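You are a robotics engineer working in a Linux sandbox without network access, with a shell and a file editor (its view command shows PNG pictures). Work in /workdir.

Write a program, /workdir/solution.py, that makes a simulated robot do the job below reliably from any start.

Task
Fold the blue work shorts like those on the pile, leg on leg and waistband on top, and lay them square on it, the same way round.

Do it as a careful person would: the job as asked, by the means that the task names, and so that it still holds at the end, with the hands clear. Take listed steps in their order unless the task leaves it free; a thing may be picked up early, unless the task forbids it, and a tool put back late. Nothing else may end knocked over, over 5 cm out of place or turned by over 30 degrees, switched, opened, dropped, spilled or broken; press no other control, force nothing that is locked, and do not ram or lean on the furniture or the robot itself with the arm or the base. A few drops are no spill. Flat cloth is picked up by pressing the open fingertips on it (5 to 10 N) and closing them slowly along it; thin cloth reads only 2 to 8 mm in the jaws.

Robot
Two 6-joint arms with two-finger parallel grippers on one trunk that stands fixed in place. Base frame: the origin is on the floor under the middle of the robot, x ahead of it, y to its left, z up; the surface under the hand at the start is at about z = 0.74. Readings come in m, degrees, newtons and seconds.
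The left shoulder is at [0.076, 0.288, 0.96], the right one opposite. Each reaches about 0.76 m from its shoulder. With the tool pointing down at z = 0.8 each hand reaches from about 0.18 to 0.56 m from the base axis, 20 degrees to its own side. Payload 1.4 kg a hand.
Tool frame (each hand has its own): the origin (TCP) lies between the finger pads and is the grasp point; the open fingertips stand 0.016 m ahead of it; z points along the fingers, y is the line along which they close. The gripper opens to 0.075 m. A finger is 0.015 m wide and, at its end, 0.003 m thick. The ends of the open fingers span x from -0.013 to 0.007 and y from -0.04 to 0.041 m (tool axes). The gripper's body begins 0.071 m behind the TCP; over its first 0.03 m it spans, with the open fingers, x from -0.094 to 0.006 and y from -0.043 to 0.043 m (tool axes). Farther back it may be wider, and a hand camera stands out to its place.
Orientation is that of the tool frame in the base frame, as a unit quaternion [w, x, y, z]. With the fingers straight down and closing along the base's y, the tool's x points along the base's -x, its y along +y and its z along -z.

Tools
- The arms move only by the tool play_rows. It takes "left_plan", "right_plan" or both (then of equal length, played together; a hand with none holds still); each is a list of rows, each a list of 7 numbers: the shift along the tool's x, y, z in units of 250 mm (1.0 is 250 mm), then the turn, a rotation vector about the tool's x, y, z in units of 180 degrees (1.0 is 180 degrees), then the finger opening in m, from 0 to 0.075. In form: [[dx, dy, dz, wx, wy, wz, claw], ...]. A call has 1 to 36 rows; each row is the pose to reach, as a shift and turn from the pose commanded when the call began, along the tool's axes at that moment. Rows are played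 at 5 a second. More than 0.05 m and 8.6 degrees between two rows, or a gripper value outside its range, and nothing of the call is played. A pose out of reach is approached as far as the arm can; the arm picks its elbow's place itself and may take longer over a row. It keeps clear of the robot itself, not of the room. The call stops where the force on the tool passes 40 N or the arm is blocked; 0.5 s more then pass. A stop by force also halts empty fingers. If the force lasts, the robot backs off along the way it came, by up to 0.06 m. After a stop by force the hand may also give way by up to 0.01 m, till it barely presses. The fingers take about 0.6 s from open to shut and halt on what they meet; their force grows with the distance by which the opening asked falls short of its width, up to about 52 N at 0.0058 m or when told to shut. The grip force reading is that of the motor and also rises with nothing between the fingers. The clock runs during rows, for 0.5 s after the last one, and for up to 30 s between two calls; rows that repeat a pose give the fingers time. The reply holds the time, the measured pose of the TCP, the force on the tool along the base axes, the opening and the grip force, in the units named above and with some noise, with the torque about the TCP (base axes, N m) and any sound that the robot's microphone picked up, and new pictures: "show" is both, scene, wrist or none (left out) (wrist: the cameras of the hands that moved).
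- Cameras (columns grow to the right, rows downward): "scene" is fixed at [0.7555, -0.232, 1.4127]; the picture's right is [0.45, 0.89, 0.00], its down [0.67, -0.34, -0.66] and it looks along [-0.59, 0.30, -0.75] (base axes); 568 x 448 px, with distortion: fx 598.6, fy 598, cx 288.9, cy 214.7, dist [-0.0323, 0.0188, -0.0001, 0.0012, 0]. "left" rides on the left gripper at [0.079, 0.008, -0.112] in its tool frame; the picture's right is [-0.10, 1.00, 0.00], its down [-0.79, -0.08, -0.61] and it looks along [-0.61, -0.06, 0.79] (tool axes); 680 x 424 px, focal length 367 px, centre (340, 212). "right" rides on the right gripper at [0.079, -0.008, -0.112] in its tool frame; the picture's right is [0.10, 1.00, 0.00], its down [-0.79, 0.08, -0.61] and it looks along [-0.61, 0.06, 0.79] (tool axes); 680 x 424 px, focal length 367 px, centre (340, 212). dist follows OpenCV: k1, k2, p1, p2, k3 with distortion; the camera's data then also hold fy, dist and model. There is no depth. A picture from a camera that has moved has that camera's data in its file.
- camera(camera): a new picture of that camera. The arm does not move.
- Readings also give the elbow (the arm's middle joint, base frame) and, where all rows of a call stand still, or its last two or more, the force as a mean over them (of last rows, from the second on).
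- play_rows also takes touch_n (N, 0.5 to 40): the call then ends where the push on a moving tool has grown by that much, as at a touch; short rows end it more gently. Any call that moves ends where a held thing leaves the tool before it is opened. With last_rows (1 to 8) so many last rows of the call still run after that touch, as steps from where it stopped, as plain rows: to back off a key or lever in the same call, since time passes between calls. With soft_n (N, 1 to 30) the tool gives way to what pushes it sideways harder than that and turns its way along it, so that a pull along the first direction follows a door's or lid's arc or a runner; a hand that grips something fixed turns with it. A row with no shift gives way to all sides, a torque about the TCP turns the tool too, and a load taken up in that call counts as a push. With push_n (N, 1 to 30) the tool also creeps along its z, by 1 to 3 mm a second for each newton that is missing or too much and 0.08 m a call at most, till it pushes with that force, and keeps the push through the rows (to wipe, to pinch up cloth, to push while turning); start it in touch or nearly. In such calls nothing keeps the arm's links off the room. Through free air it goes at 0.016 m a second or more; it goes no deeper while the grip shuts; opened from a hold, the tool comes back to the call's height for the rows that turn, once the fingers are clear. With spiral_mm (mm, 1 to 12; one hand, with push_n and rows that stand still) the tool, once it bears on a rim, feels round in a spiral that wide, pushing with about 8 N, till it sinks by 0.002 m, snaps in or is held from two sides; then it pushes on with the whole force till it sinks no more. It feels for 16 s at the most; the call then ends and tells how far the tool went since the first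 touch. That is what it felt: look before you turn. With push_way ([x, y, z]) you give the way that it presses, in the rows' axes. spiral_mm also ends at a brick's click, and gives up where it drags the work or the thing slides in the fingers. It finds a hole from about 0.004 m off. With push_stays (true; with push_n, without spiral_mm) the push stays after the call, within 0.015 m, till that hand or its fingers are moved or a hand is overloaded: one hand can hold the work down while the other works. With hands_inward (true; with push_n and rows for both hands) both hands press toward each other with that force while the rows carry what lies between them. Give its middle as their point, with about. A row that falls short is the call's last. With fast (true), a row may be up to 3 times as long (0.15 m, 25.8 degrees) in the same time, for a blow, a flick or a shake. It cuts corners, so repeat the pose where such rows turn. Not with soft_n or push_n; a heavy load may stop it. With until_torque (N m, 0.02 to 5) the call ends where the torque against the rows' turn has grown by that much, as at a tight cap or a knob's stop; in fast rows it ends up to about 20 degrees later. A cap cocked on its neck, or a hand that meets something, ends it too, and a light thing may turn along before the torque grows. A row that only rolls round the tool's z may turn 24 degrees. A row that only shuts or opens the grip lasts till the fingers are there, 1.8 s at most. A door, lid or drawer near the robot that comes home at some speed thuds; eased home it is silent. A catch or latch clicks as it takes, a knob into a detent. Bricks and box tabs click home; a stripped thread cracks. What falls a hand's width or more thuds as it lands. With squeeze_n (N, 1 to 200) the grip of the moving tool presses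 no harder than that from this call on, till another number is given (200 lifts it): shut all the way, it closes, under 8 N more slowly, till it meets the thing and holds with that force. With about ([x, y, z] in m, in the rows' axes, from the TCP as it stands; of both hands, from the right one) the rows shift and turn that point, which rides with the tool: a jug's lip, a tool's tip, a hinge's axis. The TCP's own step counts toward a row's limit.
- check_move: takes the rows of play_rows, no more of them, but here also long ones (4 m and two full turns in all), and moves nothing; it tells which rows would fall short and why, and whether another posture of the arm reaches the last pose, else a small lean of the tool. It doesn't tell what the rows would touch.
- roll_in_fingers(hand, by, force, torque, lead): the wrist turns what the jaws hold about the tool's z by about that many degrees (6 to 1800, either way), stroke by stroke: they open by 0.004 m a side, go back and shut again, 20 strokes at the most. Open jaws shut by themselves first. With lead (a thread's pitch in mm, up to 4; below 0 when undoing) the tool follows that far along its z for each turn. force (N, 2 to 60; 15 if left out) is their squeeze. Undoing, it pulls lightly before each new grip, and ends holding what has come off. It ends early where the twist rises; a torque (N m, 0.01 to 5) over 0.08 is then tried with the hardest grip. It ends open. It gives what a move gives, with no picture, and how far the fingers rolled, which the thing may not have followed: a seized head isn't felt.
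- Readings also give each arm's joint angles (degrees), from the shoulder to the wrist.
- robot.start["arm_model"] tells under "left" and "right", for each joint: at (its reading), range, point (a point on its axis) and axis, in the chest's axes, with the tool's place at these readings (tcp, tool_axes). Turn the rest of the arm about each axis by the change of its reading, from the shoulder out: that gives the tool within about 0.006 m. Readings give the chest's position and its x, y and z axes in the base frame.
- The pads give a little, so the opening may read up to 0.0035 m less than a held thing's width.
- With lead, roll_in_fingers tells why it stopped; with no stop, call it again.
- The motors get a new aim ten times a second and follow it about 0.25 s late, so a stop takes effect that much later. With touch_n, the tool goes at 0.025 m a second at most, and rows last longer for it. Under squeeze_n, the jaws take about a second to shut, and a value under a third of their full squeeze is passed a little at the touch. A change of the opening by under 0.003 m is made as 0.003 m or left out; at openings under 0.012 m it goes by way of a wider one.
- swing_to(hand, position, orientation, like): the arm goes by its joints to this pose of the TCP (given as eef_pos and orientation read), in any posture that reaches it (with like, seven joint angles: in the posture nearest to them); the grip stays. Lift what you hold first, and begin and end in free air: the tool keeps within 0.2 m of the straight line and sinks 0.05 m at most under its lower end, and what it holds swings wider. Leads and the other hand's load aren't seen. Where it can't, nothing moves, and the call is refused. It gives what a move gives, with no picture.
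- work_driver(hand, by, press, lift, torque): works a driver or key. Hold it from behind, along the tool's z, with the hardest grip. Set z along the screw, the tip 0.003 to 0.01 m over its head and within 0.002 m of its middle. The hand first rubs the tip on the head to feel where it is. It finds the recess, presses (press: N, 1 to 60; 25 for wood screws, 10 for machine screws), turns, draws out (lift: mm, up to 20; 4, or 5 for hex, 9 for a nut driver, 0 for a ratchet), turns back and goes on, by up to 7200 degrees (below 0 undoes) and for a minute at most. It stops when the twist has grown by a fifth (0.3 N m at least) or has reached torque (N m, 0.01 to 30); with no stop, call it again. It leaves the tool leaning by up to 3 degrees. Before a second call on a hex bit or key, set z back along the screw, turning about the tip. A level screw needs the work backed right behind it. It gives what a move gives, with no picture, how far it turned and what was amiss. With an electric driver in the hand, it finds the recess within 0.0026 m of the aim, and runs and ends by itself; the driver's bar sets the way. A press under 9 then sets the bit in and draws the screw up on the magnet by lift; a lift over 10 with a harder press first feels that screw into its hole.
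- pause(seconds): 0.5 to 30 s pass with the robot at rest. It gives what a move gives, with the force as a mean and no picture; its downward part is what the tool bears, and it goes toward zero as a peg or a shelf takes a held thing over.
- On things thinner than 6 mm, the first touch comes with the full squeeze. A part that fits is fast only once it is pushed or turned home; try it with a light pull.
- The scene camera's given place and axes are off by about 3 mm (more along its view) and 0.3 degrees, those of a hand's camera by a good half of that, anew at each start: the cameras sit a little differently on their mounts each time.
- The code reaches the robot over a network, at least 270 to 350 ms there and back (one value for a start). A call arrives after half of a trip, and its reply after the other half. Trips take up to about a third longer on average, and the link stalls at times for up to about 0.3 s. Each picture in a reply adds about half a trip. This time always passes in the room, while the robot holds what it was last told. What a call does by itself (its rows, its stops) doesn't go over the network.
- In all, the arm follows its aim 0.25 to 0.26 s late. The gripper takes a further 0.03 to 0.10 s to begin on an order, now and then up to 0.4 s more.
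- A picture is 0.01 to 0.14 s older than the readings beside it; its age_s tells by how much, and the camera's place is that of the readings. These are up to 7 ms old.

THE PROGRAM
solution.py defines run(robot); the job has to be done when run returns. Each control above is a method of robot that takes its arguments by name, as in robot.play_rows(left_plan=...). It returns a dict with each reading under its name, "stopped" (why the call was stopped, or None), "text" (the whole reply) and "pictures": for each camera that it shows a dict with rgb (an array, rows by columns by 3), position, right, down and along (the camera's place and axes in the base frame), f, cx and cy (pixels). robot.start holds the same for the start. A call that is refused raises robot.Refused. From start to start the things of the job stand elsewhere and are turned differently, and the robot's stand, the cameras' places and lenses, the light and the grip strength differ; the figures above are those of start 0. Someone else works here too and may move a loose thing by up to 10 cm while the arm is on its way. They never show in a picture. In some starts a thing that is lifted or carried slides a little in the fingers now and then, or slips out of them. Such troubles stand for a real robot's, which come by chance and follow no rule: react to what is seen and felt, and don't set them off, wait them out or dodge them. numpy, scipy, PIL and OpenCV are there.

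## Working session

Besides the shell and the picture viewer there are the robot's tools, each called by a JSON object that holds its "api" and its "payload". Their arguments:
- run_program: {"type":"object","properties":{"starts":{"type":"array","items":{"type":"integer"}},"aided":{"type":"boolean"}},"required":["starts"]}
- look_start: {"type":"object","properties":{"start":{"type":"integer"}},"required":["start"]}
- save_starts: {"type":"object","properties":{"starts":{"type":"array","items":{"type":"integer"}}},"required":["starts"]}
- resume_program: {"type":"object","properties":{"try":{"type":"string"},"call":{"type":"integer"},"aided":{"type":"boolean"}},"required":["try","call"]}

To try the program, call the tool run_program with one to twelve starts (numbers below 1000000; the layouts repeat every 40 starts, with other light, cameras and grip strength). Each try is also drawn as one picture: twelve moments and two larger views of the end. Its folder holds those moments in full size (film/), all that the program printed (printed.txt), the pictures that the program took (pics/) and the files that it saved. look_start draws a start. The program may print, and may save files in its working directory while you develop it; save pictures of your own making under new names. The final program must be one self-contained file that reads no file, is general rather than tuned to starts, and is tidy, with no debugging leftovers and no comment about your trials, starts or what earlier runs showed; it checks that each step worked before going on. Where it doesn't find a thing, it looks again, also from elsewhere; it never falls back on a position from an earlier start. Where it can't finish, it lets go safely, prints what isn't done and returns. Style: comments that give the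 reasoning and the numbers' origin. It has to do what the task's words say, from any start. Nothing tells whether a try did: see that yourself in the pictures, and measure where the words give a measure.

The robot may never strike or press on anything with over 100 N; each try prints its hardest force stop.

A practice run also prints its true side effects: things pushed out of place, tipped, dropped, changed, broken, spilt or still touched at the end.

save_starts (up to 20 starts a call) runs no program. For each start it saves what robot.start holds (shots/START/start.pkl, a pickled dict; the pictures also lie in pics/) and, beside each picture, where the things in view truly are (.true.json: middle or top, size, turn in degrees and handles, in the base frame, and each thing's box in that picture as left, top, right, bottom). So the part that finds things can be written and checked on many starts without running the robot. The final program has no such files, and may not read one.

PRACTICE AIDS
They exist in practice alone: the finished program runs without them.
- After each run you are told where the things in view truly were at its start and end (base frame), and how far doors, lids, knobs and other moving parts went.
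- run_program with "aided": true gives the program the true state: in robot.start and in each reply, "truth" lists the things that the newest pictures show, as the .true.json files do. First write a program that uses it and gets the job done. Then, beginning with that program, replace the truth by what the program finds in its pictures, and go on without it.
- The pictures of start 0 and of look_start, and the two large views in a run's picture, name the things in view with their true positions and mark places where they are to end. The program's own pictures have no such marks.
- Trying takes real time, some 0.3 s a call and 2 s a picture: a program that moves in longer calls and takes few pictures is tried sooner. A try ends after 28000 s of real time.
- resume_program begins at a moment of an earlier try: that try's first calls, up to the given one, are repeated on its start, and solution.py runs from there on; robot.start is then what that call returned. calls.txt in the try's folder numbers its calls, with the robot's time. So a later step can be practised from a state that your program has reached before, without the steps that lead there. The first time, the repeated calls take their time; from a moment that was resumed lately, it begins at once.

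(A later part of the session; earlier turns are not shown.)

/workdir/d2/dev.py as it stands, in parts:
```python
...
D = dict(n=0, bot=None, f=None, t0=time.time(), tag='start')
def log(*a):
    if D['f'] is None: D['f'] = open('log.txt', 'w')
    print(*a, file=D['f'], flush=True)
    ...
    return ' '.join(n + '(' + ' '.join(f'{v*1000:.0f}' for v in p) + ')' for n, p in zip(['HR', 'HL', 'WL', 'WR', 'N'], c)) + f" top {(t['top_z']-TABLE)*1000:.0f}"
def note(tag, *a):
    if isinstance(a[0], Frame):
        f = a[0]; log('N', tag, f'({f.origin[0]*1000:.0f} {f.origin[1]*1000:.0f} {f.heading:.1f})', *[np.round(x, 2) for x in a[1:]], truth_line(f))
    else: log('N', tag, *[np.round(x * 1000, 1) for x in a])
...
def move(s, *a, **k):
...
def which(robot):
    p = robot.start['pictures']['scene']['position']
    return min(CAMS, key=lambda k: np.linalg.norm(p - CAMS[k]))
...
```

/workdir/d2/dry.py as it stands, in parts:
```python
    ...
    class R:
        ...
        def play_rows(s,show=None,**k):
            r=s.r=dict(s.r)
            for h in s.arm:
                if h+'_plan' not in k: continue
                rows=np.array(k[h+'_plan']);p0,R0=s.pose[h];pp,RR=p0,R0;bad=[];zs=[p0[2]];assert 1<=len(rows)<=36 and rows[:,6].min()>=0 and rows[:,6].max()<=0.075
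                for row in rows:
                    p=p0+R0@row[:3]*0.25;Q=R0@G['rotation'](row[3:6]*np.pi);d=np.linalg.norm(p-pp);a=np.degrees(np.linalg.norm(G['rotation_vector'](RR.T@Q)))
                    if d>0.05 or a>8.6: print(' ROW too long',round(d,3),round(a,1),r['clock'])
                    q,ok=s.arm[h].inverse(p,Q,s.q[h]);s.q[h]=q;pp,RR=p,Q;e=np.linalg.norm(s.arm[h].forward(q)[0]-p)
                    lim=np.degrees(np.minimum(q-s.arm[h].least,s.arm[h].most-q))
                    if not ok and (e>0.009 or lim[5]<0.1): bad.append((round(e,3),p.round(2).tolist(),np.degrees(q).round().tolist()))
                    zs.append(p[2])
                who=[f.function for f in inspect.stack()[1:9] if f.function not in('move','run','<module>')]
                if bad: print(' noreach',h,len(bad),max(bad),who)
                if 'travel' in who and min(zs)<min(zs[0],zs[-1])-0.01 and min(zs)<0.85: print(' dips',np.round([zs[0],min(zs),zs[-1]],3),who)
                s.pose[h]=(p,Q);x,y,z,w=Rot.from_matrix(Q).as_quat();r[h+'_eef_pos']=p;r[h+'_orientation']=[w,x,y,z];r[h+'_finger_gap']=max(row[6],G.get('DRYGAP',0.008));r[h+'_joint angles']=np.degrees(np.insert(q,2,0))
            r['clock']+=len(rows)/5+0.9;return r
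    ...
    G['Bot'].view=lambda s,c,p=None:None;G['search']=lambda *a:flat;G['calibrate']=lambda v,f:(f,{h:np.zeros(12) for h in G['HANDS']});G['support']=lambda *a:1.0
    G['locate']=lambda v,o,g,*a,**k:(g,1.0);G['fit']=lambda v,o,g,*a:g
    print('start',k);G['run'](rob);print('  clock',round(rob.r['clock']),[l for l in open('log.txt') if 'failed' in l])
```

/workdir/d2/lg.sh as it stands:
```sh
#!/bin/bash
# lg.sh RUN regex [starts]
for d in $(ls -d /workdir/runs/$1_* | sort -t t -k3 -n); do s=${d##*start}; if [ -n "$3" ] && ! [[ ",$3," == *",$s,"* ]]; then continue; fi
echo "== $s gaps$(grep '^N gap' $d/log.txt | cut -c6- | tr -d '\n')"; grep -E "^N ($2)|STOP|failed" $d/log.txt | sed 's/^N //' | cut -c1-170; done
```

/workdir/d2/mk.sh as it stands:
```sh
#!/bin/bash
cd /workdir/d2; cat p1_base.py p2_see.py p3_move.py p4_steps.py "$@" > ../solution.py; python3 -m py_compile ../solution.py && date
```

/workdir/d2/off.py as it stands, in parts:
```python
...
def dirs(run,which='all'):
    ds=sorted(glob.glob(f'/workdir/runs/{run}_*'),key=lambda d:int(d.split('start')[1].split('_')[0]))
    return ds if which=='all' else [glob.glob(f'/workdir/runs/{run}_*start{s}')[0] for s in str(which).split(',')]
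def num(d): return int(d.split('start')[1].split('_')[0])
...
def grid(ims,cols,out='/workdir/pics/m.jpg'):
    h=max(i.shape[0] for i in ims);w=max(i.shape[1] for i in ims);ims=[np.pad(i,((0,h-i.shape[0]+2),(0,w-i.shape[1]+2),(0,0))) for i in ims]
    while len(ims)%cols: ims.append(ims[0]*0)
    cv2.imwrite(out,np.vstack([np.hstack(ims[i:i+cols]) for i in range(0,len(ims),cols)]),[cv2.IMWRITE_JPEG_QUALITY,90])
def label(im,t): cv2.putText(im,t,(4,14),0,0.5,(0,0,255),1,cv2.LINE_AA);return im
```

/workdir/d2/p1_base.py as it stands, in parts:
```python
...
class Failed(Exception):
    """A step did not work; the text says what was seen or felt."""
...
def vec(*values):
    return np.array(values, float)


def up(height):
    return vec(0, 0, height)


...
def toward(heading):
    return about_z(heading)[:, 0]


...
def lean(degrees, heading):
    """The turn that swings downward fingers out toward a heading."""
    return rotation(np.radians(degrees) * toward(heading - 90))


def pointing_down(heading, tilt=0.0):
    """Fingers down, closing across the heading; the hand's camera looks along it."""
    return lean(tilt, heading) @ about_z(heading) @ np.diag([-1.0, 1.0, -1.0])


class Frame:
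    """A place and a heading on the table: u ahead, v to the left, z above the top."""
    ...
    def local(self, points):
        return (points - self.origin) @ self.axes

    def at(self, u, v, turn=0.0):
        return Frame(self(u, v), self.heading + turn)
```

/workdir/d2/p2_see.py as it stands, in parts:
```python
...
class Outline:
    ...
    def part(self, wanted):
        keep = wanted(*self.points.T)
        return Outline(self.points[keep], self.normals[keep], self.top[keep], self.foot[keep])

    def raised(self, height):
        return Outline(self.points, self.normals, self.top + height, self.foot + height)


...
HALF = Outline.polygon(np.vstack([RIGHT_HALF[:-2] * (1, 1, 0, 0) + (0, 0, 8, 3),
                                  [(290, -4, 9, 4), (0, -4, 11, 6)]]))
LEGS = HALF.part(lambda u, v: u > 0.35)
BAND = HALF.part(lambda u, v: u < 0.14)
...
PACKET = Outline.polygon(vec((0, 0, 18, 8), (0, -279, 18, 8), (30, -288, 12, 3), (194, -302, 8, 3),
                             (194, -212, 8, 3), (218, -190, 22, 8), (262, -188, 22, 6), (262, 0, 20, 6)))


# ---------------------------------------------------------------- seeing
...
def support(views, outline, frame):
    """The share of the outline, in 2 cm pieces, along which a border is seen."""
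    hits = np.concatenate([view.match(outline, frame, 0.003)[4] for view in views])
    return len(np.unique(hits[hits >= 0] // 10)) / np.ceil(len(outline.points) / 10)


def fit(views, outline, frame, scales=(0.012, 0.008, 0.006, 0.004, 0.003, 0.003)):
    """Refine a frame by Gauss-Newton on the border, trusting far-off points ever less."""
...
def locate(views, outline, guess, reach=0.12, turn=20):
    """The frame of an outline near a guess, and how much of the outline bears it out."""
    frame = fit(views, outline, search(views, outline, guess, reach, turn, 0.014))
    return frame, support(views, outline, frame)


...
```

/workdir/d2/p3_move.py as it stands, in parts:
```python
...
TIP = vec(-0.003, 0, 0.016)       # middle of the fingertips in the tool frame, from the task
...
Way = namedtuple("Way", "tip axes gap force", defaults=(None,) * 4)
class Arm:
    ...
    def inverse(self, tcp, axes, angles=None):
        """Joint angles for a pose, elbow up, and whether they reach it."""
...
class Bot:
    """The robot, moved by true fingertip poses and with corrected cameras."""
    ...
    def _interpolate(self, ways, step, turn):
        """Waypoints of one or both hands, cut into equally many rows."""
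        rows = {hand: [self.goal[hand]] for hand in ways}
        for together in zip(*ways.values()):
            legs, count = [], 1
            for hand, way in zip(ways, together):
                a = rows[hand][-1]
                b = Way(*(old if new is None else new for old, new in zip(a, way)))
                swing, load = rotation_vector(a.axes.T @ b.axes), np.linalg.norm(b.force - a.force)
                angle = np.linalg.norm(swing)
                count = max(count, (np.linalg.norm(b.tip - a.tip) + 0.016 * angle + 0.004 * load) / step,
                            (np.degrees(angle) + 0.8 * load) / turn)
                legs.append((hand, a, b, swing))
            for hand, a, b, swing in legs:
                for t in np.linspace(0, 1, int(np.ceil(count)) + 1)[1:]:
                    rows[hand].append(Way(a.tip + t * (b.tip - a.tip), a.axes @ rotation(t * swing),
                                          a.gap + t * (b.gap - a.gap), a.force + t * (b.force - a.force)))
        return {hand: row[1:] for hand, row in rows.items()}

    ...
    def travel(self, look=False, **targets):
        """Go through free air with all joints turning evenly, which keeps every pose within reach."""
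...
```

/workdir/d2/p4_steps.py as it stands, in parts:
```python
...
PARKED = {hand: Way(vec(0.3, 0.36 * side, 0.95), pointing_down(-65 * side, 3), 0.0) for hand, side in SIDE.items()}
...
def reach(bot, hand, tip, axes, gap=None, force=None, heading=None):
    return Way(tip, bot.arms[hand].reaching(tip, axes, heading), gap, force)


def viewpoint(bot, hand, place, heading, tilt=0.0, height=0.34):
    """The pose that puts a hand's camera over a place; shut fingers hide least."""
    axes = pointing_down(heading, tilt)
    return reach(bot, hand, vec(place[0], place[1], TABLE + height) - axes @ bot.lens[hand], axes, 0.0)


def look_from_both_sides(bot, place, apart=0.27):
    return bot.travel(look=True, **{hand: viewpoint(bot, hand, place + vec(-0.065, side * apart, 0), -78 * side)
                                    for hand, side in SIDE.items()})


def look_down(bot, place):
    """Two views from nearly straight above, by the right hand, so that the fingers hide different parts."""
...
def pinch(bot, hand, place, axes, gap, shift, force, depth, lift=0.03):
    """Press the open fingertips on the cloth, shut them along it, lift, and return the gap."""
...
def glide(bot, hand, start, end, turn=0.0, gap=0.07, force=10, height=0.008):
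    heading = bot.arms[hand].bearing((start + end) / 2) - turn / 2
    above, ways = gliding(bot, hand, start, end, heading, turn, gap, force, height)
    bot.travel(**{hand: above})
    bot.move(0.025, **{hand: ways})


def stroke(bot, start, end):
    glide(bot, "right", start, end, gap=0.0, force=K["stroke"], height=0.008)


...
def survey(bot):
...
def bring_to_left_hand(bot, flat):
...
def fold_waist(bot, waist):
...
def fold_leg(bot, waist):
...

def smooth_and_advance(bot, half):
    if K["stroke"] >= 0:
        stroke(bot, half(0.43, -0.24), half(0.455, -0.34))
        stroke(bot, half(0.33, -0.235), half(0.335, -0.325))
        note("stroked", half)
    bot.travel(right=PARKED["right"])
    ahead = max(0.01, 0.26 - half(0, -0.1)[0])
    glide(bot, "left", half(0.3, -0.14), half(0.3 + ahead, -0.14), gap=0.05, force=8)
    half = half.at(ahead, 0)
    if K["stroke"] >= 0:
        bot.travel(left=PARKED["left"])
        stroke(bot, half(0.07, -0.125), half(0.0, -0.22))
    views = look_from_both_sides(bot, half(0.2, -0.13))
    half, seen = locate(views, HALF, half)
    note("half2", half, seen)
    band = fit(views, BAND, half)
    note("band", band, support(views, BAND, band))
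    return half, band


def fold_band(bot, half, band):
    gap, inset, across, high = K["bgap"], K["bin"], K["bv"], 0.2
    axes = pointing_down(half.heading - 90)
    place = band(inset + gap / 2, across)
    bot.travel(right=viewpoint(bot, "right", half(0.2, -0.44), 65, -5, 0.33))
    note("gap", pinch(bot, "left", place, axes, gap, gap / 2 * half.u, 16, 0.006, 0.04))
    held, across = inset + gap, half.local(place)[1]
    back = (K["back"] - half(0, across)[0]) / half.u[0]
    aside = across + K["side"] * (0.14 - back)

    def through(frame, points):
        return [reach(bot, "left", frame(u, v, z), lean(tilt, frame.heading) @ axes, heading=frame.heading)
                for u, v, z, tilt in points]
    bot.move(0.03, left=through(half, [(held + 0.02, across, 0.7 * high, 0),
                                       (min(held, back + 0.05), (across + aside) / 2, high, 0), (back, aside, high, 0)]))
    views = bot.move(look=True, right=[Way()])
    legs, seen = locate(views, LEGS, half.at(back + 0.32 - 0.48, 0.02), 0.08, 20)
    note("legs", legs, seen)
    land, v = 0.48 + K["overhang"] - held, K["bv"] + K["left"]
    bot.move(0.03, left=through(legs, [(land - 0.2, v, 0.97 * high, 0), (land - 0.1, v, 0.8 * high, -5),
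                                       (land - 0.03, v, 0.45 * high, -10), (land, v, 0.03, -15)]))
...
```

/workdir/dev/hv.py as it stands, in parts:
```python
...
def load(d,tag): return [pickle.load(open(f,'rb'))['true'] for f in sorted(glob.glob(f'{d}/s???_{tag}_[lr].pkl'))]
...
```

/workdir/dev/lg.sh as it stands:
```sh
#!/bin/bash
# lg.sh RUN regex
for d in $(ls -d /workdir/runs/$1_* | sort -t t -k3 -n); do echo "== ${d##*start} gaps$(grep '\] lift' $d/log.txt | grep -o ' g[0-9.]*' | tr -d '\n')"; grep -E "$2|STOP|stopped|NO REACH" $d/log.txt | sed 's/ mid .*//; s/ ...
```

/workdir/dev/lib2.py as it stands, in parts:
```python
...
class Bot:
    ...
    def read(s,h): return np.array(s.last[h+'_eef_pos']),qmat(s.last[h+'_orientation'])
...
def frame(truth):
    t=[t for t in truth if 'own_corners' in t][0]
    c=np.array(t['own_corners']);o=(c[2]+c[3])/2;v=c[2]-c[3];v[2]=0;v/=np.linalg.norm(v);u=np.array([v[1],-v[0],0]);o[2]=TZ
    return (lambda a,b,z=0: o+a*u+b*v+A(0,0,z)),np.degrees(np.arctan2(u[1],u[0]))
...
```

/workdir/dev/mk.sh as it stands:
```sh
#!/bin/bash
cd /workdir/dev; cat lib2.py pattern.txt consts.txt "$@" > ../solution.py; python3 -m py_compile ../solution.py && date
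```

```bash
cd /workdir/runs; for r in 008 009 010; do for s in 7 11 13; do d=$(ls -d ${r}_*start$s 2>/dev/null); [ -n "$d" ] && grep -q "def band4" $d/solution.py && { echo == $d; grep -A14 over2 $d/log.txt | cut -c1-150; }; done; done
```

```text
== 010_start7
[68.7|336] over2 |r [235 40 803] e[ 0 -2 0] r0 F[-4 -3 0] g75.0 q[52 51 74 70 75 44]
     T HR(704 -129 742) HL(703 -97 765) WL(238 -45 769) WR(217 -50 748) N(207 138 757) top 0.773 open 0.5
[71.2|347] press |r [238 43 744] e[ 3 1 -5] r1 F[ 0 -1 15] g75.0 q[52 58 75 61 75 44]
     T HR(704 -129 742) HL(703 -97 765) WL(237 -44 768) WR(217 -49 749) N(207 137 755) top 0.773 open 0.5
[74.2|370] pinch |r [239 43 746] e[ 4 1 -4] r1 F[ 1 0 15] g9.8 q[52 58 75 62 76 44]
     T HR(691 -134 742) HL(691 -102 765) WL(226 -10 770) WR(210 -16 748) N(204 102 756) top 0.777 open 0.46
[76.4|386] lift |r [236 40 793] e[ 1 -2 -6] r0 F[ 2 1 -2] g9.4 q[51 53 74 69 75 44]
     T HR(683 -134 742) HL(683 -103 765) WL(220 -9 769) WR(208 1 742) N(204 83 748) top 0.821 open 0.44
NO REACH [0.706 0.085 0.829]
NO REACH [0.721 0.086 0.762]
[80.5|410] f2a |r [408 57 942] e[-7 -1 -8] r2 F[-4 -5 -4] g9.4 q[ 48 50 38 79 103 40]
     T HR(676 -135 742) HL(676 -104 765) WL(411 37 899) WR(412 61 877) N(414 90 883) top 0.996 open 0.28
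STOP  ['right hand out of reach, approached as far as the arm can: row 14 (row 14: the arm is stretched; short by 0.023 m and 2.0 degrees)']
[84.5|436] f2b |r [686 85 837] e[0 0 0] r0 F[-2 -2 0] g9.4 q[ 38 86 16 15 119 13]
     T HR(676 -135 742) HL(676 -105 765) WL(687 79 796) WR(708 86 782) N(715 109 788) top 0.891 open 0.17
== 010_start11
== 010_start13
[71.0|378] over2 |l [239 136 802] e[0 0 0] r0 F[ 2 -1 -2] g74.7 q[ 22 2 147 26 75 100] |r [253 -8 803] e[1 1 0] r0 F[3 2 0] g73.2 q[ 43 20 125 30 76 1
     T HR(701 -144 743) HL(708 -78 751) WL(242 -24 772) WR(217 -39 749) N(227 150 756) top 0.776 open 0.49
STOP  ["left hand out of reach, approached as far as the arm can: row 7 (row 7: the arm would meet the robot's body; short by 0.005 m and 1.0 degrees)
[73.2|387] press |l [237 142 742] e[0 0 0] r0 F[-4 2 17] g74.5 q[ 23 16 152 7 77 100] |r [255 -15 741] e[0 0 0] r0 F[-3 -5 24] g72.8 q[ 43 30 128 18 7
     T HR(701 -144 743) HL(708 -78 751) WL(245 -24 770) WR(222 -38 745) N(228 153 753) top 0.775 open 0.5
stopped press
```

```bash
cd /workdir/d2; python3 - <<'E'
s=open('p4_steps.py').read()
a=s.index("def smooth_and_advance");s=s[:a]+'''def smooth_and_advance(bot, half):
    if K["stroke"] >= 0:
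        stroke(bot, half(0.43, -0.24), half(0.455, -0.34))
        stroke(bot, half(0.33, -0.235), half(0.335, -0.325))
        note("stroked", half)
    bot.travel(right=PARKED["right"])
    ahead = max(0.01, 0.26 - half(0, -0.1)[0])
    glide(bot, "left", half(0.3, -0.14), half(0.3 + ahead, -0.14), gap=0.05, force=8)
    half = half.at(ahead, 0)
    views = look_from_both_sides(bot, half(0.2, -0.13))
    half, seen = locate(views, HALF, half)
    note("half2", half, seen)
    band = fit(views, BAND, half)
    note("band", band, support(views, BAND, band))
    return half, band


def fold_band(bot, half, band):
    gap, inset, across, high = K["bgap"], K["bin"], K["bv"], 0.2
    axes = pointing_down(half.heading - 90)
    place = band(inset + gap / 2, across)
    held, across = inset + gap, half.local(place)[1]
    back = (K["back"] - half(0, across)[0]) / half.u[0]
    aside = across + K["side"] * (0.14 - back)
    legs = half.at(back + 0.4 - held - 0.48, 0.02)
    bot.travel(right=viewpoint(bot, "right", legs(0.2, -0.45), legs.heading + 30, 20, 0.35))
    note("gap", pinch(bot, "left", place, axes, gap, gap / 2 * half.u, K["bforce"], 0.004, 0.04))

    def through(frame, points):
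        return [reach(bot, "left", frame(u, v, z), lean(tilt, frame.heading) @ axes, heading=frame.heading)
                for u, v, z, tilt in points]
    bot.move(0.03, left=through(half, [(held + 0.02, across, 0.7 * high, 0),
                                       (min(held, back + 0.05), (across + aside) / 2, high, 0), (back, aside, high, 0)]))
    views = bot.move(look=True, right=[Way()])
    legs, seen = locate(views, LEGS, legs, 0.08, 20)
    note("legs", legs, seen)
    land, v = 0.48 + K["overhang"] - held, K["bv"] + K["left"]
    side_view(bot, legs(land, v))
    bot.move(0.03, left=through(legs, [(land - 0.2, v, 0.97 * high, 0), (land - 0.1, v, 0.8 * high, -5),
                                       (land - 0.03, v, 0.45 * high, -10), (land, v, 0.03, -15)]))
    note("landed", legs); peek(bot)
    a, b, c = through(legs, [(land + 0.01, v, 0.028, -10), (land + held + 0.015, v, K["sweep"], 0), (land + held + 0.015, v, 0.09, 0)])
    bot.move(0.02, left=[a._replace(gap=0.035), Way()]); peek(bot)
    bot.move(0.02, left=[b, c]); peek(bot)
    note("swept", legs)
    guess = legs.at(0.48 - 0.194, -0.005)
    packet, seen = locate(look_from_both_sides(bot, guess(0.13, -0.15)), PACKET, guess)
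    note("packet", packet, seen)
    return packet


def find_pile(bot):
    pile = Frame((0.4, -0.52), 0).at(*-MIDDLE)
    for _ in range(3):
        place = pile(*MIDDLE)
        pile, seen = locate(look_down(bot, place), PACKET.raised(0.012), pile, 0.18, 30)
        note("pile", pile, seen)
        if seen > 0.7 and np.linalg.norm(pile(*MIDDLE) - place) < 0.08:
            return pile
    raise Failed("no pile")
'''
open('p4_steps.py','w').write(s)
s=open('p2_see.py').read()
s=s.replace("(262, 0, 20, 6)))\n","(262, 0, 20, 6)))\nMIDDLE = vec(0.131, -0.151)\n")
open('p2_see.py','w').write(s)
s=open('dev.py').read()
s=s.replace("""def note(tag, *a):""","""def corners_line(frame):
    T = [t for t in D['bot'].reply.get('truth', []) if 'own_corners' in t]
    if not T: return ''
    c = frame.local(np.array(T[0]['corners']))
    return ' '.join('(' + ' '.join(f'{v*1000:.0f}' for v in p) + ')' for p in c)
def note(tag, *a):""")
open('dev.py','w').write(s)
E
cat > x1.py <<'E'

K = dict(stroke=0.5, wback=0.018, wover=0.006, hgap=0.045, hdu=0.03, hover=0.004, bgap=0.065, bin=0.006, bv=-0.11, bforce=16, back=0.25, side=0.14,
         overhang=0.066, left=0.01, sweep=0.022, lam=20, held=0.05, pforce=10, lift=0.075, theta=50, pv=-0.255)
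def side_view(bot, p):
    bot.travel(right=reach(bot, 'right', p + vec(-0.03, -0.22, 0.15), lean(42, 90) @ pointing_down(80), 0.075))
def peek(bot): bot.move(look=True, right=[Way()])
def true_pile(bot, F):
    T = [t for t in bot.reply.get('truth', []) if 'folded' in t['name']]
    log('N truepile', [(np.round(F.local(np.array(t['centre']))[:2] * 1000).tolist(), round(t['yaw'] + 90 - F.heading, 1)) for t in T])
def slide_packet(bot, packet, goal, spot=(0.09, -0.15)):
    glide(bot, 'right', packet(*spot), goal(*spot), turn=goal.heading - packet.heading)
def see_packet(bot, guess):
    f, s = locate(look_down(bot, guess(*MIDDLE)), PACKET, guess, 0.06, 15); note('slid2', f, s); log('N c0', corners_line(f)); return f
def watch(bot, P, tag, f):
    V = bot.travel(look=True, left=viewpoint(bot, 'left', f(0.1, 0.0) + vec(-0.05, 0.27, 0), -70, 18, 0.36))
    g, s = locate(V, PACKET.part(lambda u, v: (v > -0.19) & (u > 0.06)), f, 0.05, 15); log('N', tag, np.round(P.local(g.origin)[:2] * 1000), round(g.heading - P.heading, 1), round(s, 2), corners_line(P))
def transfer(bot, packet, P):
    th = K['theta']; d = toward(P.heading + th); L = 0.31 / np.sin(np.radians(th))
    goal = Frame(P.origin + L * d, P.heading); slide_packet(bot, packet, goal); packet = see_packet(bot, goal); log('N start', np.round(P.local(packet.origin)[:2] * 1000), round(packet.heading - P.heading, 1))
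    held, v = K['held'], K['pv']; lam = K['lam']
    while True:
        axes = lean(lam, packet.heading) @ pointing_down(packet.heading - 88); tip = packet(held - 0.01, v, 0.05)
        if bot.arms['right'].inverse(tip - axes @ TIP, axes)[1]: break
        lam += 3
    span = held + 0.012; gap = min(0.075, span / np.cos(np.radians(lam)))
    note('gap', pinch(bot, 'right', packet(held - span / 2, v), axes, gap, span / 2 * packet.u, K['pforce'], 0.002)); log('N lam', lam, corners_line(packet)); note('taken', packet)
    s = bot.goal['right'].tip; e = P(held - 0.015, v); ax = lean(K['lam'], P.heading) @ pointing_down(P.heading - 85); R = lambda p, g=None: reach(bot, 'right', p, ax, g)
    bot.move(0.03, right=[R(s - 0.02 * d + up(0.025)), R(e + (L - 0.13) * d + up(K['lift']))]); watch(bot, P, 'w1', Frame(P.origin + (L - 0.12) * d, P.heading))
    bot.move(0.03, right=[R(e + 0.11 * d + up(K['lift']))]); watch(bot, P, 'w2', Frame(P.origin + 0.12 * d, P.heading))
    bot.move(0.03, right=[R(e + up(0.05))]); log('N w3', corners_line(P))
    bot.move(0.02, right=[R(e - 0.01 * P.u + up(0.054), 0.035), Way(), R(e - 0.045 * P.u + up(0.06)), R(e - 0.045 * P.u + up(0.13))])
def final(bot, P):
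    bot.travel(left=PARKED['left']); look_down(bot, P(*MIDDLE)); note('end', P); log('N c1', corners_line(P))
def run(robot):
    k = which(robot); bot = Bot(robot)
    B = dict(a={}, b=dict(bgap=0.055, bin=-0.008), c=dict(bgap=0.042, bin=-0.006), d=dict(bgap=0.07, bin=-0.012), e=dict(bgap=0.05, bin=0.004))
    T = dict(p=dict(lam=12), q=dict(lam=22), r=dict(lam=32), s=dict(lam=18, held=0.06, theta=54), t=dict(lam=22, held=0.04, theta=46))
    b, t = {0: 'ar', 1: 'bq', 2: 'cp', 3: 'dq', 4: 'es', 5: 'at', 6: 'br', 7: 'cs', 9: 'dt', 11: 'bp', 13: 'eq', 14: 'as'}[k]; K.update(B[b]); K.update(T[t]); log('N variant', B[b], T[t])
    try:
        flat = survey(bot); waist = bring_to_left_hand(bot, flat); fold_waist(bot, waist); half = fold_leg(bot, waist)
        half, band = smooth_and_advance(bot, half); packet = fold_band(bot, half, band)
        bot.travel(left=PARKED['left']); P = find_pile(bot); true_pile(bot, P); transfer(bot, packet, P); final(bot, P)
    except Failed as e: log('N failed', e)
E
./mk.sh dev.py x1.py; python3 - <<'E'
s=open('/workdir/d2/dry.py').read()
s=s.replace("G['locate']=lambda v,o,g,*a,**k:(g,1.0)","x,y,a=G['PILES'].get(k,(0.4,-0.5,-90));PF=G['Frame']((x,y),a+90).at(-0.131,0.158);G['locate']=lambda v,o,g,*a,**k:(PF if inspect.stack()[1].function=='find_pile' else g,1.0)")
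open('/workdir/d2/dry.py','w').write(s)
E
python3 dry.py 0,1,2,3,4,5,6,7,9,11,13,14 2>&1 | cut -c1-200
```

```text
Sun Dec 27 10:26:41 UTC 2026
start 0
 ROW too long 0.052 7.6 136.29999999999998
 ROW too long 0.052 7.6 136.29999999999998
  clock 188 []
start 1
  clock 191 []
start 2
  clock 185 []
start 3
  clock 195 []
start 4
  clock 185 []
start 5
  clock 186 []
start 6
  clock 186 []
start 7
  clock 186 []
start 9
  clock 186 []
start 11
  clock 185 []
start 13
  clock 186 []
start 14
  clock 188 []
```

```bash
cd /workdir/d2; sed -i "s/print(' ROW too long',round(d,3),round(a,1),r\['clock'\])/print(' ROW too long',round(d,3),round(a,1),r['clock'],p.round(3),np.degrees(s.q[h]).round(),[f.function for f in inspect.stack()[1:9]])/" dry.py; python3 dry.py 0 | cut -c1-250
```

```text
start 0
 ROW too long 0.052 7.6 136.29999999999998 [ 0.681 -0.298  0.721] [ -2.  81.  45.  25.  81. -10.] ['move', 'move', 'glide', 'slide_packet', 'transfer', 'run', '<module>']
 ROW too long 0.052 7.6 136.29999999999998 [ 0.709 -0.298  0.764] [ -2.  76.  48.  19.  81. -10.] ['move', 'move', 'glide', 'slide_packet', 'transfer', 'run', '<module>']
  clock 188 []
```

```bash
cd /workdir/d2; sed -i 's/0.016 \* angle + 0.004 \* load/0.016 * angle + 0.006 * load/' p3_move.py; ./mk.sh dev.py x1.py; python3 dry.py 0,14 | cut -c1-250
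```

```text
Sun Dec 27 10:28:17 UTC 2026
start 0
  clock 190 []
start 14
  clock 191 []
```

{"api": "run_program", "payload": {"starts": [0,1,2,3,4,5,6,7,9,11,13,14], "aided": true}}

```text
start 0: the program ran to its end; ended at 203 s after 65 calls; force stops 0; side effects: none; picture: runs/014_start0/film.png
truly, at the start (base frame, m): blue work shorts middle [0.476, -0.05, 0.743], its own corners (two of the hem, then the upper outer ends) [[0.735, -0.35, 0.746], [0.691, 0.283, 0.746], [0.221, 0.131, 0.747], [0.249, -0.261, 0.751]], the middle of its top edge [0.235, -0.067, 0.742], 100% lying open; folded blue shorts middle [0.446, -0.565, 0.764], turned -101.0 degrees; folded blue shorts middle [0.431, -0.554, 0.748], turned -104.0 degrees
truly, at the end (base frame, m): blue work shorts middle [0.446, -0.514, 0.782], its own corners (two of the hem, then the upper outer ends) [[0.502, -0.689, 0.775], [0.498, -0.692, 0.791], [0.589, -0.586, 0.775], [0.577, -0.586, 0.794]], the middle of its top edge [0.611, -0.411, 0.79], 30% lying open; folded blue shorts middle [0.446, -0.565, 0.764], turned -101.0 degrees; folded blue shorts middle [0.431, -0.554, 0.748], turned -104.0 degrees

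start 1: the program ran to its end; ended at 201 s after 67 calls; force stops 0; side effects: none; picture: runs/014_start1/film.png
truly, at the start (base frame, m): blue work shorts middle [0.426, 0.1, 0.743], its own corners (two of the hem, then the upper outer ends) [[0.685, -0.2, 0.746], [0.641, 0.433, 0.746], [0.171, 0.281, 0.747], [0.199, -0.111, 0.751]], the middle of its top edge [0.185, 0.083, 0.742], 100% lying open; folded blue shorts middle [0.381, -0.431, 0.764], turned -101.0 degrees; folded blue shorts middle [0.366, -0.42, 0.748], turned -104.0 degrees
truly, at the end (base frame, m): blue work shorts middle [0.379, -0.403, 0.785], its own corners (two of the hem, then the upper outer ends) [[0.459, -0.575, 0.761], [0.462, -0.562, 0.789], [0.533, -0.456, 0.774], [0.433, -0.44, 0.821]], the middle of its top edge [0.45, -0.411, 0.813], 28% lying open; folded blue shorts middle [0.381, -0.431, 0.764], turned -101.0 degrees; folded blue shorts middle [0.366, -0.42, 0.748], turned -104.0 degrees

start 2: the program ran to its end; ended at 210 s after 65 calls; force stops 0; side effects: none; picture: runs/014_start2/film.png
truly, at the start (base frame, m): blue work shorts middle [0.426, 0.0, 0.743], its own corners (two of the hem, then the upper outer ends) [[0.685, -0.3, 0.746], [0.641, 0.333, 0.746], [0.171, 0.181, 0.747], [0.199, -0.211, 0.751]], the middle of its top edge [0.185, -0.017, 0.742], 100% lying open; folded blue shorts middle [0.376, -0.523, 0.764], turned -94.0 degrees; folded blue shorts middle [0.356, -0.518, 0.748], turned -97.0 degrees
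truly, at the end (base frame, m): blue work shorts middle [0.364, -0.49, 0.784], its own corners (two of the hem, then the upper outer ends) [[0.456, -0.66, 0.77], [0.453, -0.656, 0.79], [0.515, -0.536, 0.774], [0.432, -0.51, 0.801]], the middle of its top edge [0.44, -0.495, 0.818], 28% lying open; folded blue shorts middle [0.376, -0.523, 0.764], turned -94.0 degrees; folded blue shorts middle [0.356, -0.518, 0.748], turned -97.0 degrees

start 3: the program ran to its end; ended at 216 s after 68 calls; force stops 1, the hardest at 40 N; side effects: none; picture: runs/014_start3/film.png
truly, at the start (base frame, m): blue work shorts middle [0.426, -0.1, 0.743], its own corners (two of the hem, then the upper outer ends) [[0.685, -0.4, 0.746], [0.641, 0.233, 0.746], [0.171, 0.081, 0.747], [0.199, -0.311, 0.751]], the middle of its top edge [0.185, -0.117, 0.742], 100% lying open; folded blue shorts middle [0.398, -0.614, 0.764], turned -81.0 degrees; folded blue shorts middle [0.381, -0.613, 0.748], turned -84.0 degrees
truly, at the end (base frame, m): blue work shorts middle [0.386, -0.555, 0.784], its own corners (two of the hem, then the upper outer ends) [[0.533, -0.68, 0.771], [0.532, -0.672, 0.793], [0.549, -0.532, 0.773], [0.447, -0.54, 0.838]], the middle of its top edge [0.414, -0.415, 0.765], 30% lying open; folded blue shorts middle [0.398, -0.614, 0.764], turned -81.0 degrees; folded blue shorts middle [0.381, -0.613, 0.748], turned -84.0 degrees

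start 4: the program ran to its end; ended at 206 s after 67 calls; force stops 1, the hardest at 40 N; side effects: none; picture: runs/014_start4/film.png
truly, at the start (base frame, m): blue work shorts middle [0.426, 0.0, 0.743], its own corners (two of the hem, then the upper outer ends) [[0.685, -0.3, 0.746], [0.641, 0.333, 0.746], [0.171, 0.181, 0.747], [0.199, -0.211, 0.751]], the middle of its top edge [0.185, -0.017, 0.742], 100% lying open; folded blue shorts middle [0.372, -0.513, 0.764], turned -93.0 degrees; folded blue shorts middle [0.351, -0.509, 0.748], turned -96.0 degrees
truly, at the end (base frame, m): blue work shorts middle [0.359, -0.474, 0.784], its own corners (two of the hem, then the upper outer ends) [[0.463, -0.633, 0.773], [0.444, -0.642, 0.789], [0.512, -0.521, 0.778], [0.394, -0.513, 0.818]], the middle of its top edge [0.42, -0.468, 0.805], 28% lying open; folded blue shorts middle [0.372, -0.513, 0.764], turned -93.0 degrees; folded blue shorts middle [0.351, -0.509, 0.748], turned -96.0 degrees

start 5: the program ran to its end; ended at 206 s after 65 calls; force stops 0; side effects: none; picture: runs/014_start5/film.png
truly, at the start (base frame, m): blue work shorts middle [0.426, -0.05, 0.743], its own corners (two of the hem, then the upper outer ends) [[0.685, -0.35, 0.746], [0.641, 0.283, 0.746], [0.171, 0.131, 0.747], [0.199, -0.261, 0.751]], the middle of its top edge [0.185, -0.067, 0.742], 100% lying open; folded blue shorts middle [0.382, -0.572, 0.764], turned -75.0 degrees; folded blue shorts middle [0.363, -0.568, 0.748], turned -77.0 degrees
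truly, at the end (base frame, m): blue work shorts middle [0.386, -0.516, 0.781], its own corners (two of the hem, then the upper outer ends) [[0.512, -0.656, 0.769], [0.507, -0.652, 0.793], [0.544, -0.495, 0.756], [0.53, -0.549, 0.776]], the middle of its top edge [0.492, -0.368, 0.782], 31% lying open; folded blue shorts middle [0.382, -0.572, 0.764], turned -75.0 degrees; folded blue shorts middle [0.363, -0.568, 0.748], turned -77.0 degrees

start 6: the program ran to its end; ended at 209 s after 68 calls; force stops 3, the hardest at 43 N; side effects: none; picture: runs/014_start6/film.png
truly, at the start (base frame, m): blue work shorts middle [0.426, 0.0, 0.743], its own corners (two of the hem, then the upper outer ends) [[0.685, -0.3, 0.746], [0.641, 0.333, 0.746], [0.171, 0.181, 0.747], [0.199, -0.211, 0.751]], the middle of its top edge [0.185, -0.017, 0.742], 100% lying open; folded blue shorts middle [0.388, -0.521, 0.764], turned -95.0 degrees; folded blue shorts middle [0.369, -0.514, 0.748], turned -98.0 degrees
truly, at the end (base frame, m): blue work shorts middle [0.659, -0.197, 0.752], its own corners (two of the hem, then the upper outer ends) [[0.728, -0.386, 0.742], [0.73, -0.359, 0.766], [0.812, -0.251, 0.742], [0.734, -0.234, 0.782]], the middle of its top edge [0.733, -0.204, 0.778], 28% lying open; folded blue shorts middle [0.388, -0.521, 0.764], turned -95.0 degrees; folded blue shorts middle [0.369, -0.514, 0.748], turned -98.0 degrees

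start 7: the program ran to its end; ended at 202 s after 65 calls; force stops 0; side effects: none; picture: runs/014_start7/film.png
truly, at the start (base frame, m): blue work shorts middle [0.426, 0.0, 0.743], its own corners (two of the hem, then the upper outer ends) [[0.685, -0.3, 0.746], [0.641, 0.333, 0.746], [0.171, 0.181, 0.747], [0.199, -0.211, 0.751]], the middle of its top edge [0.185, -0.017, 0.742], 100% lying open; folded blue shorts middle [0.412, -0.501, 0.764], turned -89.0 degrees; folded blue shorts middle [0.392, -0.504, 0.748], turned -91.0 degrees
truly, at the end (base frame, m): blue work shorts middle [0.394, -0.456, 0.785], its own corners (two of the hem, then the upper outer ends) [[0.517, -0.601, 0.774], [0.513, -0.61, 0.787], [0.554, -0.47, 0.774], [0.464, -0.472, 0.806]], the middle of its top edge [0.47, -0.445, 0.815], 28% lying open; folded blue shorts middle [0.412, -0.501, 0.764], turned -89.0 degrees; folded blue shorts middle [0.392, -0.504, 0.748], turned -91.0 degrees

start 9: the program ran to its end; ended at 202 s after 67 calls; force stops 2, the hardest at 40 N; side effects: none; picture: runs/014_start9/film.png
truly, at the start (base frame, m): blue work shorts middle [0.426, 0.0, 0.743], its own corners (two of the hem, then the upper outer ends) [[0.685, -0.3, 0.746], [0.641, 0.333, 0.746], [0.171, 0.181, 0.747], [0.199, -0.211, 0.751]], the middle of its top edge [0.185, -0.017, 0.742], 100% lying open; folded blue shorts middle [0.402, -0.512, 0.764], turned -90.0 degrees; folded blue shorts middle [0.382, -0.513, 0.748], turned -93.0 degrees
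truly, at the end (base frame, m): blue work shorts middle [0.383, -0.479, 0.782], its own corners (two of the hem, then the upper outer ends) [[0.471, -0.647, 0.774], [0.468, -0.65, 0.781], [0.537, -0.518, 0.778], [0.52, -0.535, 0.788]], the middle of its top edge [0.525, -0.354, 0.803], 31% lying open; folded blue shorts middle [0.402, -0.512, 0.764], turned -90.0 degrees; folded blue shorts middle [0.382, -0.513, 0.748], turned -93.0 degrees

start 11: the program ran to its end; ended at 195 s after 65 calls; force stops 0; side effects: none; picture: runs/014_start11/film.png
truly, at the start (base frame, m): blue work shorts middle [0.426, 0.05, 0.743], its own corners (two of the hem, then the upper outer ends) [[0.685, -0.25, 0.746], [0.641, 0.383, 0.746], [0.171, 0.231, 0.747], [0.199, -0.161, 0.751]], the middle of its top edge [0.185, 0.033, 0.742], 100% lying open; folded blue shorts middle [0.333, -0.494, 0.764], turned -89.0 degrees; folded blue shorts middle [0.313, -0.497, 0.748], turned -92.0 degrees
truly, at the end (base frame, m): blue work shorts middle [0.32, -0.46, 0.785], its own corners (two of the hem, then the upper outer ends) [[0.441, -0.611, 0.765], [0.426, -0.605, 0.79], [0.476, -0.487, 0.782], [0.375, -0.478, 0.822]], the middle of its top edge [0.381, -0.458, 0.814], 28% lying open; folded blue shorts middle [0.332, -0.494, 0.764], turned -89.0 degrees; folded blue shorts middle [0.313, -0.497, 0.748], turned -92.0 degrees

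start 13: the program ran to its end; ended at 199 s after 67 calls; force stops 2, the hardest at 40 N; side effects: none; picture: runs/014_start13/film.png
truly, at the start (base frame, m): blue work shorts middle [0.426, 0.0, 0.743], its own corners (two of the hem, then the upper outer ends) [[0.685, -0.3, 0.746], [0.641, 0.333, 0.746], [0.171, 0.181, 0.747], [0.199, -0.211, 0.751]], the middle of its top edge [0.185, -0.017, 0.742], 100% lying open; folded blue shorts middle [0.4, -0.506, 0.764], turned -89.0 degrees; folded blue shorts middle [0.38, -0.509, 0.748], turned -92.0 degrees
truly, at the end (base frame, m): blue work shorts middle [0.381, -0.475, 0.785], its own corners (two of the hem, then the upper outer ends) [[0.471, -0.643, 0.774], [0.467, -0.644, 0.791], [0.542, -0.515, 0.774], [0.438, -0.493, 0.83]], the middle of its top edge [0.451, -0.464, 0.82], 27% lying open; folded blue shorts middle [0.4, -0.506, 0.764], turned -89.0 degrees; folded blue shorts middle [0.38, -0.509, 0.748], turned -92.0 degrees

start 14: the program ran to its end; ended at 203 s after 67 calls; force stops 0; side effects: none; picture: runs/014_start14/film.png
truly, at the start (base frame, m): blue work shorts middle [0.476, 0.1, 0.743], its own corners (two of the hem, then the upper outer ends) [[0.735, -0.2, 0.746], [0.691, 0.433, 0.746], [0.221, 0.281, 0.747], [0.249, -0.111, 0.751]], the middle of its top edge [0.235, 0.083, 0.742], 100% lying open; folded blue shorts middle [0.452, -0.412, 0.764], turned -73.0 degrees; folded blue shorts middle [0.432, -0.408, 0.748], turned -76.0 degrees
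truly, at the end (base frame, m): blue work shorts middle [0.43, -0.366, 0.782], its own corners (two of the hem, then the upper outer ends) [[0.588, -0.48, 0.772], [0.564, -0.486, 0.792], [0.584, -0.347, 0.775], [0.57, -0.373, 0.787]], the middle of its top edge [0.507, -0.202, 0.793], 30% lying open; folded blue shorts middle [0.452, -0.412, 0.764], turned -73.0 degrees; folded blue shorts middle [0.432, -0.408, 0.748], turned -76.0 degrees
```

```bash
cd /workdir/d2; ./lg.sh 014 'variant|legs|landed|swept' | cut -c1-135; cat > t5.py <<'E'
from off import *
ims=[]
for d in dirs(sys.argv[1],sys.argv[2]):
    fs=sorted(glob.glob(d+'/s???_foldband_r.pkl'))[1:4]
    for f in fs:
        p=pickle.load(open(f,'rb'));im=p['rgb'][::-1,::-1,::-1];im=np.clip(255*(im/255.)**0.6,0,255).astype(np.uint8);ims.append(label(np.ascontiguousarray(im[120:424,120:560]),str(num(d))))
grid(ims,int(sys.argv[3]))
E
python3 t5.py 014 0,1,2,3,4,5 3
```

```text
== 0 gaps 4.6 4.4 8.2 7.6
variant {} {'lam': 32}
legs (83 205 0.8) 1.0 HR(473 -316 3) HL(475 -305 24) WL(129 -187 220) WR(123 -174 195) N(114 -51 181) top 227
landed (83 205 0.8) HR(473 -316 2) HL(475 -306 24) WL(427 -171 53) WR(423 -164 30) N(407 -37 30) top 61
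swept (83 205 0.8) HR(473 -316 2) HL(475 -306 24) WL(553 -185 5) WR(545 -184 27) N(550 -9 25) top 36
== 1 gaps 4.6 2.0 6.2 3.2
variant {'bgap': 0.055, 'bin': -0.008} {'lam': 22}
legs (120 215 -1.7) 1.0 HR(484 -311 2) HL(479 -281 26) WL(113 -202 209) WR(92 -163 153) N(70 -122 150) top 218
landed (120 215 -1.7) HR(483 -312 2) HL(480 -285 25) WL(476 -157 71) WR(442 -157 46) N(442 -128 45) top 75
swept (120 215 -1.7) HR(483 -312 2) HL(480 -284 25) WL(545 -168 3) WR(445 -152 49) N(452 -128 43) top 75
== 2 gaps 4.9 3.8 3.8 5.5
variant {'bgap': 0.042, 'bin': -0.006} {'lam': 12}
legs (130 193 1.0) 1.0 HR(471 -317 3) HL(468 -302 25) WL(77 -184 184) WR(69 -142 132) N(55 -109 144) top 215
landed (130 193 1.0) HR(470 -319 3) HL(468 -305 24) WL(499 -172 60) WR(438 -155 37) N(436 -139 53) top 65
swept (130 193 1.0) HR(470 -319 3) HL(468 -304 24) WL(535 -179 2) WR(445 -157 31) N(453 -141 48) top 65
== 3 gaps 5.7 3.4 9.7 3.4
variant {'bgap': 0.07, 'bin': -0.012} {'lam': 22}
legs (121 222 -2.4) 1.0 HR(477 -316 3) HL(478 -300 26) WL(119 -196 213) WR(96 -163 154) N(74 -107 163) top 219
landed (121 222 -2.4) HR(478 -316 3) HL(478 -301 25) WL(456 -164 59) WR(439 -131 64) N(433 -11 55) top 65
swept (121 222 -2.4) HR(478 -316 3) HL(478 -301 26) WL(547 -174 8) WR(457 -126 71) N(466 -11 6) top 74
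STOP transfer/pinch a move was stopped: stopped in row 6 (right hand): the force on the tool passed its limit at 40 N (the readings are
== 4 gaps 4.6 2.9 9.5 4.9
variant {'bgap': 0.05, 'bin': 0.004} {'lam': 18, 'held': 0.06, 'theta': 54}
STOP fold_leg/pinch a move was stopped: stopped in row 7 (left hand): the held thing left the tool; the commanded pose is now the measu
legs (123 218 -2.5) 1.0 HR(481 -316 3) HL(474 -302 23) WL(107 -193 205) WR(90 -174 143) N(66 -111 152) top 212
landed (123 218 -2.5) HR(482 -317 2) HL(475 -305 23) WL(454 -154 59) WR(423 -157 43) N(434 -114 30) top 59
swept (123 218 -2.5) HR(482 -317 3) HL(475 -305 23) WL(548 -175 12) WR(437 -162 49) N(452 -123 32) top 57
STOP transfer/pinch a move was stopped: stopped in row 5 (right hand): the force on the tool passed its limit at 40 N (the readings are
== 5 gaps 6.6 3.5 12.1 2.3
variant {} {'lam': 22, 'held': 0.04, 'theta': 46}
legs (88 202 0.5) 1.0 HR(476 -321 4) HL(469 -306 28) WL(124 -171 203) WR(119 -177 168) N(94 -77 162) top 222
landed (88 202 0.5) HR(476 -321 3) HL(469 -307 27) WL(428 -157 42) WR(419 -171 24) N(394 -55 27) top 58
swept (88 202 0.5) HR(476 -321 3) HL(469 -307 27) WL(559 -172 9) WR(542 -189 32) N(542 -9 26) top 38
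== 6 gaps 7.1 2.1 6.5 0.0
variant {'bgap': 0.055, 'bin': -0.008} {'lam': 32}
STOP fold_leg/pinch a move was stopped: stopped in row 4 (left hand): the held thing left the tool; the commanded pose is now the measu
legs (118 188 2.5) 1.0 HR(479 -320 3) HL(478 -292 27) WL(116 -194 208) WR(94 -156 158) N(71 -114 149) top 215
landed (118 188 2.5) HR(479 -322 2) HL(478 -296 26) WL(482 -169 63) WR(459 -169 37) N(452 -141 39) top 74
swept (118 188 2.5) HR(479 -322 2) HL(478 -295 26) WL(551 -178 2) WR(472 -164 40) N(470 -135 38) top 71
STOP transfer/pinch a move was stopped: stopped in row 9 (right hand): the force on the tool passed its limit at 41 N (the readings are
STOP transfer/pinch a move was stopped: stopped in row 4 (right hand): the force on the tool passed its limit at 43 N (the readings are
STOP transfer/pinch a move was stopped: stopped in row 4 (right hand): the force on the tool passed its limit at 43 N (the readings are
== 7 gaps 4.6 3.5 3.2 4.2
variant {'bgap': 0.042, 'bin': -0.006} {'lam': 18, 'held': 0.06, 'theta': 54}
legs (143 215 -2.5) 1.0 HR(469 -313 2) HL(465 -300 26) WL(77 -197 193) WR(61 -157 137) N(46 -115 135) top 214
landed (143 215 -2.5) HR(468 -316 2) HL(464 -304 26) WL(484 -159 63) WR(436 -152 33) N(441 -131 45) top 75
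swept (143 215 -2.5) HR(468 -317 2) HL(464 -304 26) WL(533 -171 8) WR(442 -156 34) N(450 -133 47) top 73
== 9 gaps 6.1 3.5 9.0 6.7
variant {'bgap': 0.07, 'bin': -0.012} {'lam': 22, 'held': 0.04, 'theta': 46}
legs (105 216 -1.7) 1.0 HR(476 -313 2) HL(473 -311 17) WL(129 -187 222) WR(106 -180 198) N(77 -92 181) top 228
landed (105 216 -1.7) HR(476 -313 2) HL(474 -311 16) WL(449 -161 61) WR(433 -161 42) N(398 -76 37) top 65
swept (105 216 -1.7) HR(476 -314 2) HL(474 -312 16) WL(554 -172 8) WR(538 -181 28) N(542 -4 31) top 35
STOP transfer/pinch a move was stopped: stopped in row 4 (right hand): the force on the tool passed its limit at 40 N (the readings are
STOP transfer/pinch a move was stopped: stopped in row 3 (right hand): the force on the tool passed its limit at 40 N (the readings are
== 11 gaps 5.4 2.1 4.5 5.1
variant {'bgap': 0.055, 'bin': -0.008} {'lam': 12}
legs (125 198 -0.3) 1.0 HR(477 -316 3) HL(470 -288 23) WL(96 -174 205) WR(79 -150 142) N(58 -103 146) top 220
landed (125 198 -0.3) HR(478 -316 3) HL(470 -292 21) WL(454 -154 51) WR(432 -151 49) N(423 -136 45) top 70
swept (125 198 -0.3) HR(478 -316 3) HL(470 -291 22) WL(534 -171 13) WR(436 -153 50) N(441 -131 46) top 70
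== 13 gaps 6.1 3.8 8.6 8.0
variant {'bgap': 0.05, 'bin': 0.004} {'lam': 22}
legs (112 215 -1.0) 1.0 HR(476 -316 2) HL(472 -307 24) WL(111 -192 209) WR(98 -167 158) N(71 -119 154) top 218
landed (112 215 -1.0) HR(476 -316 2) HL(473 -309 23) WL(452 -160 58) WR(439 -150 49) N(420 -99 72) top 77
swept (112 215 -1.0) HR(476 -317 2) HL(473 -309 23) WL(556 -173 3) WR(447 -151 59) N(456 -125 53) top 67
STOP transfer/pinch a move was stopped: stopped in row 3 (right hand): the force on the tool passed its limit at 40 N (the readings are
STOP transfer/pinch a move was stopped: stopped in row 5 (right hand): the force on the tool passed its limit at 40 N (the readings are
== 14 gaps 4.8 2.1 7.8 6.9
variant {} {'lam': 18, 'held': 0.06, 'theta': 54}
legs (83 187 1.6) 1.0 HR(476 -312 3) HL(459 -283 31) WL(122 -167 224) WR(115 -177 196) N(82 -69 184) top 224
landed (83 187 1.6) HR(476 -312 2) HL(459 -288 28) WL(416 -151 62) WR(407 -164 38) N(384 -42 32) top 62
swept (83 187 1.6) HR(476 -312 3) HL(459 -287 28) WL(534 -172 4) WR(512 -181 28) N(511 -3 30) top 40
```

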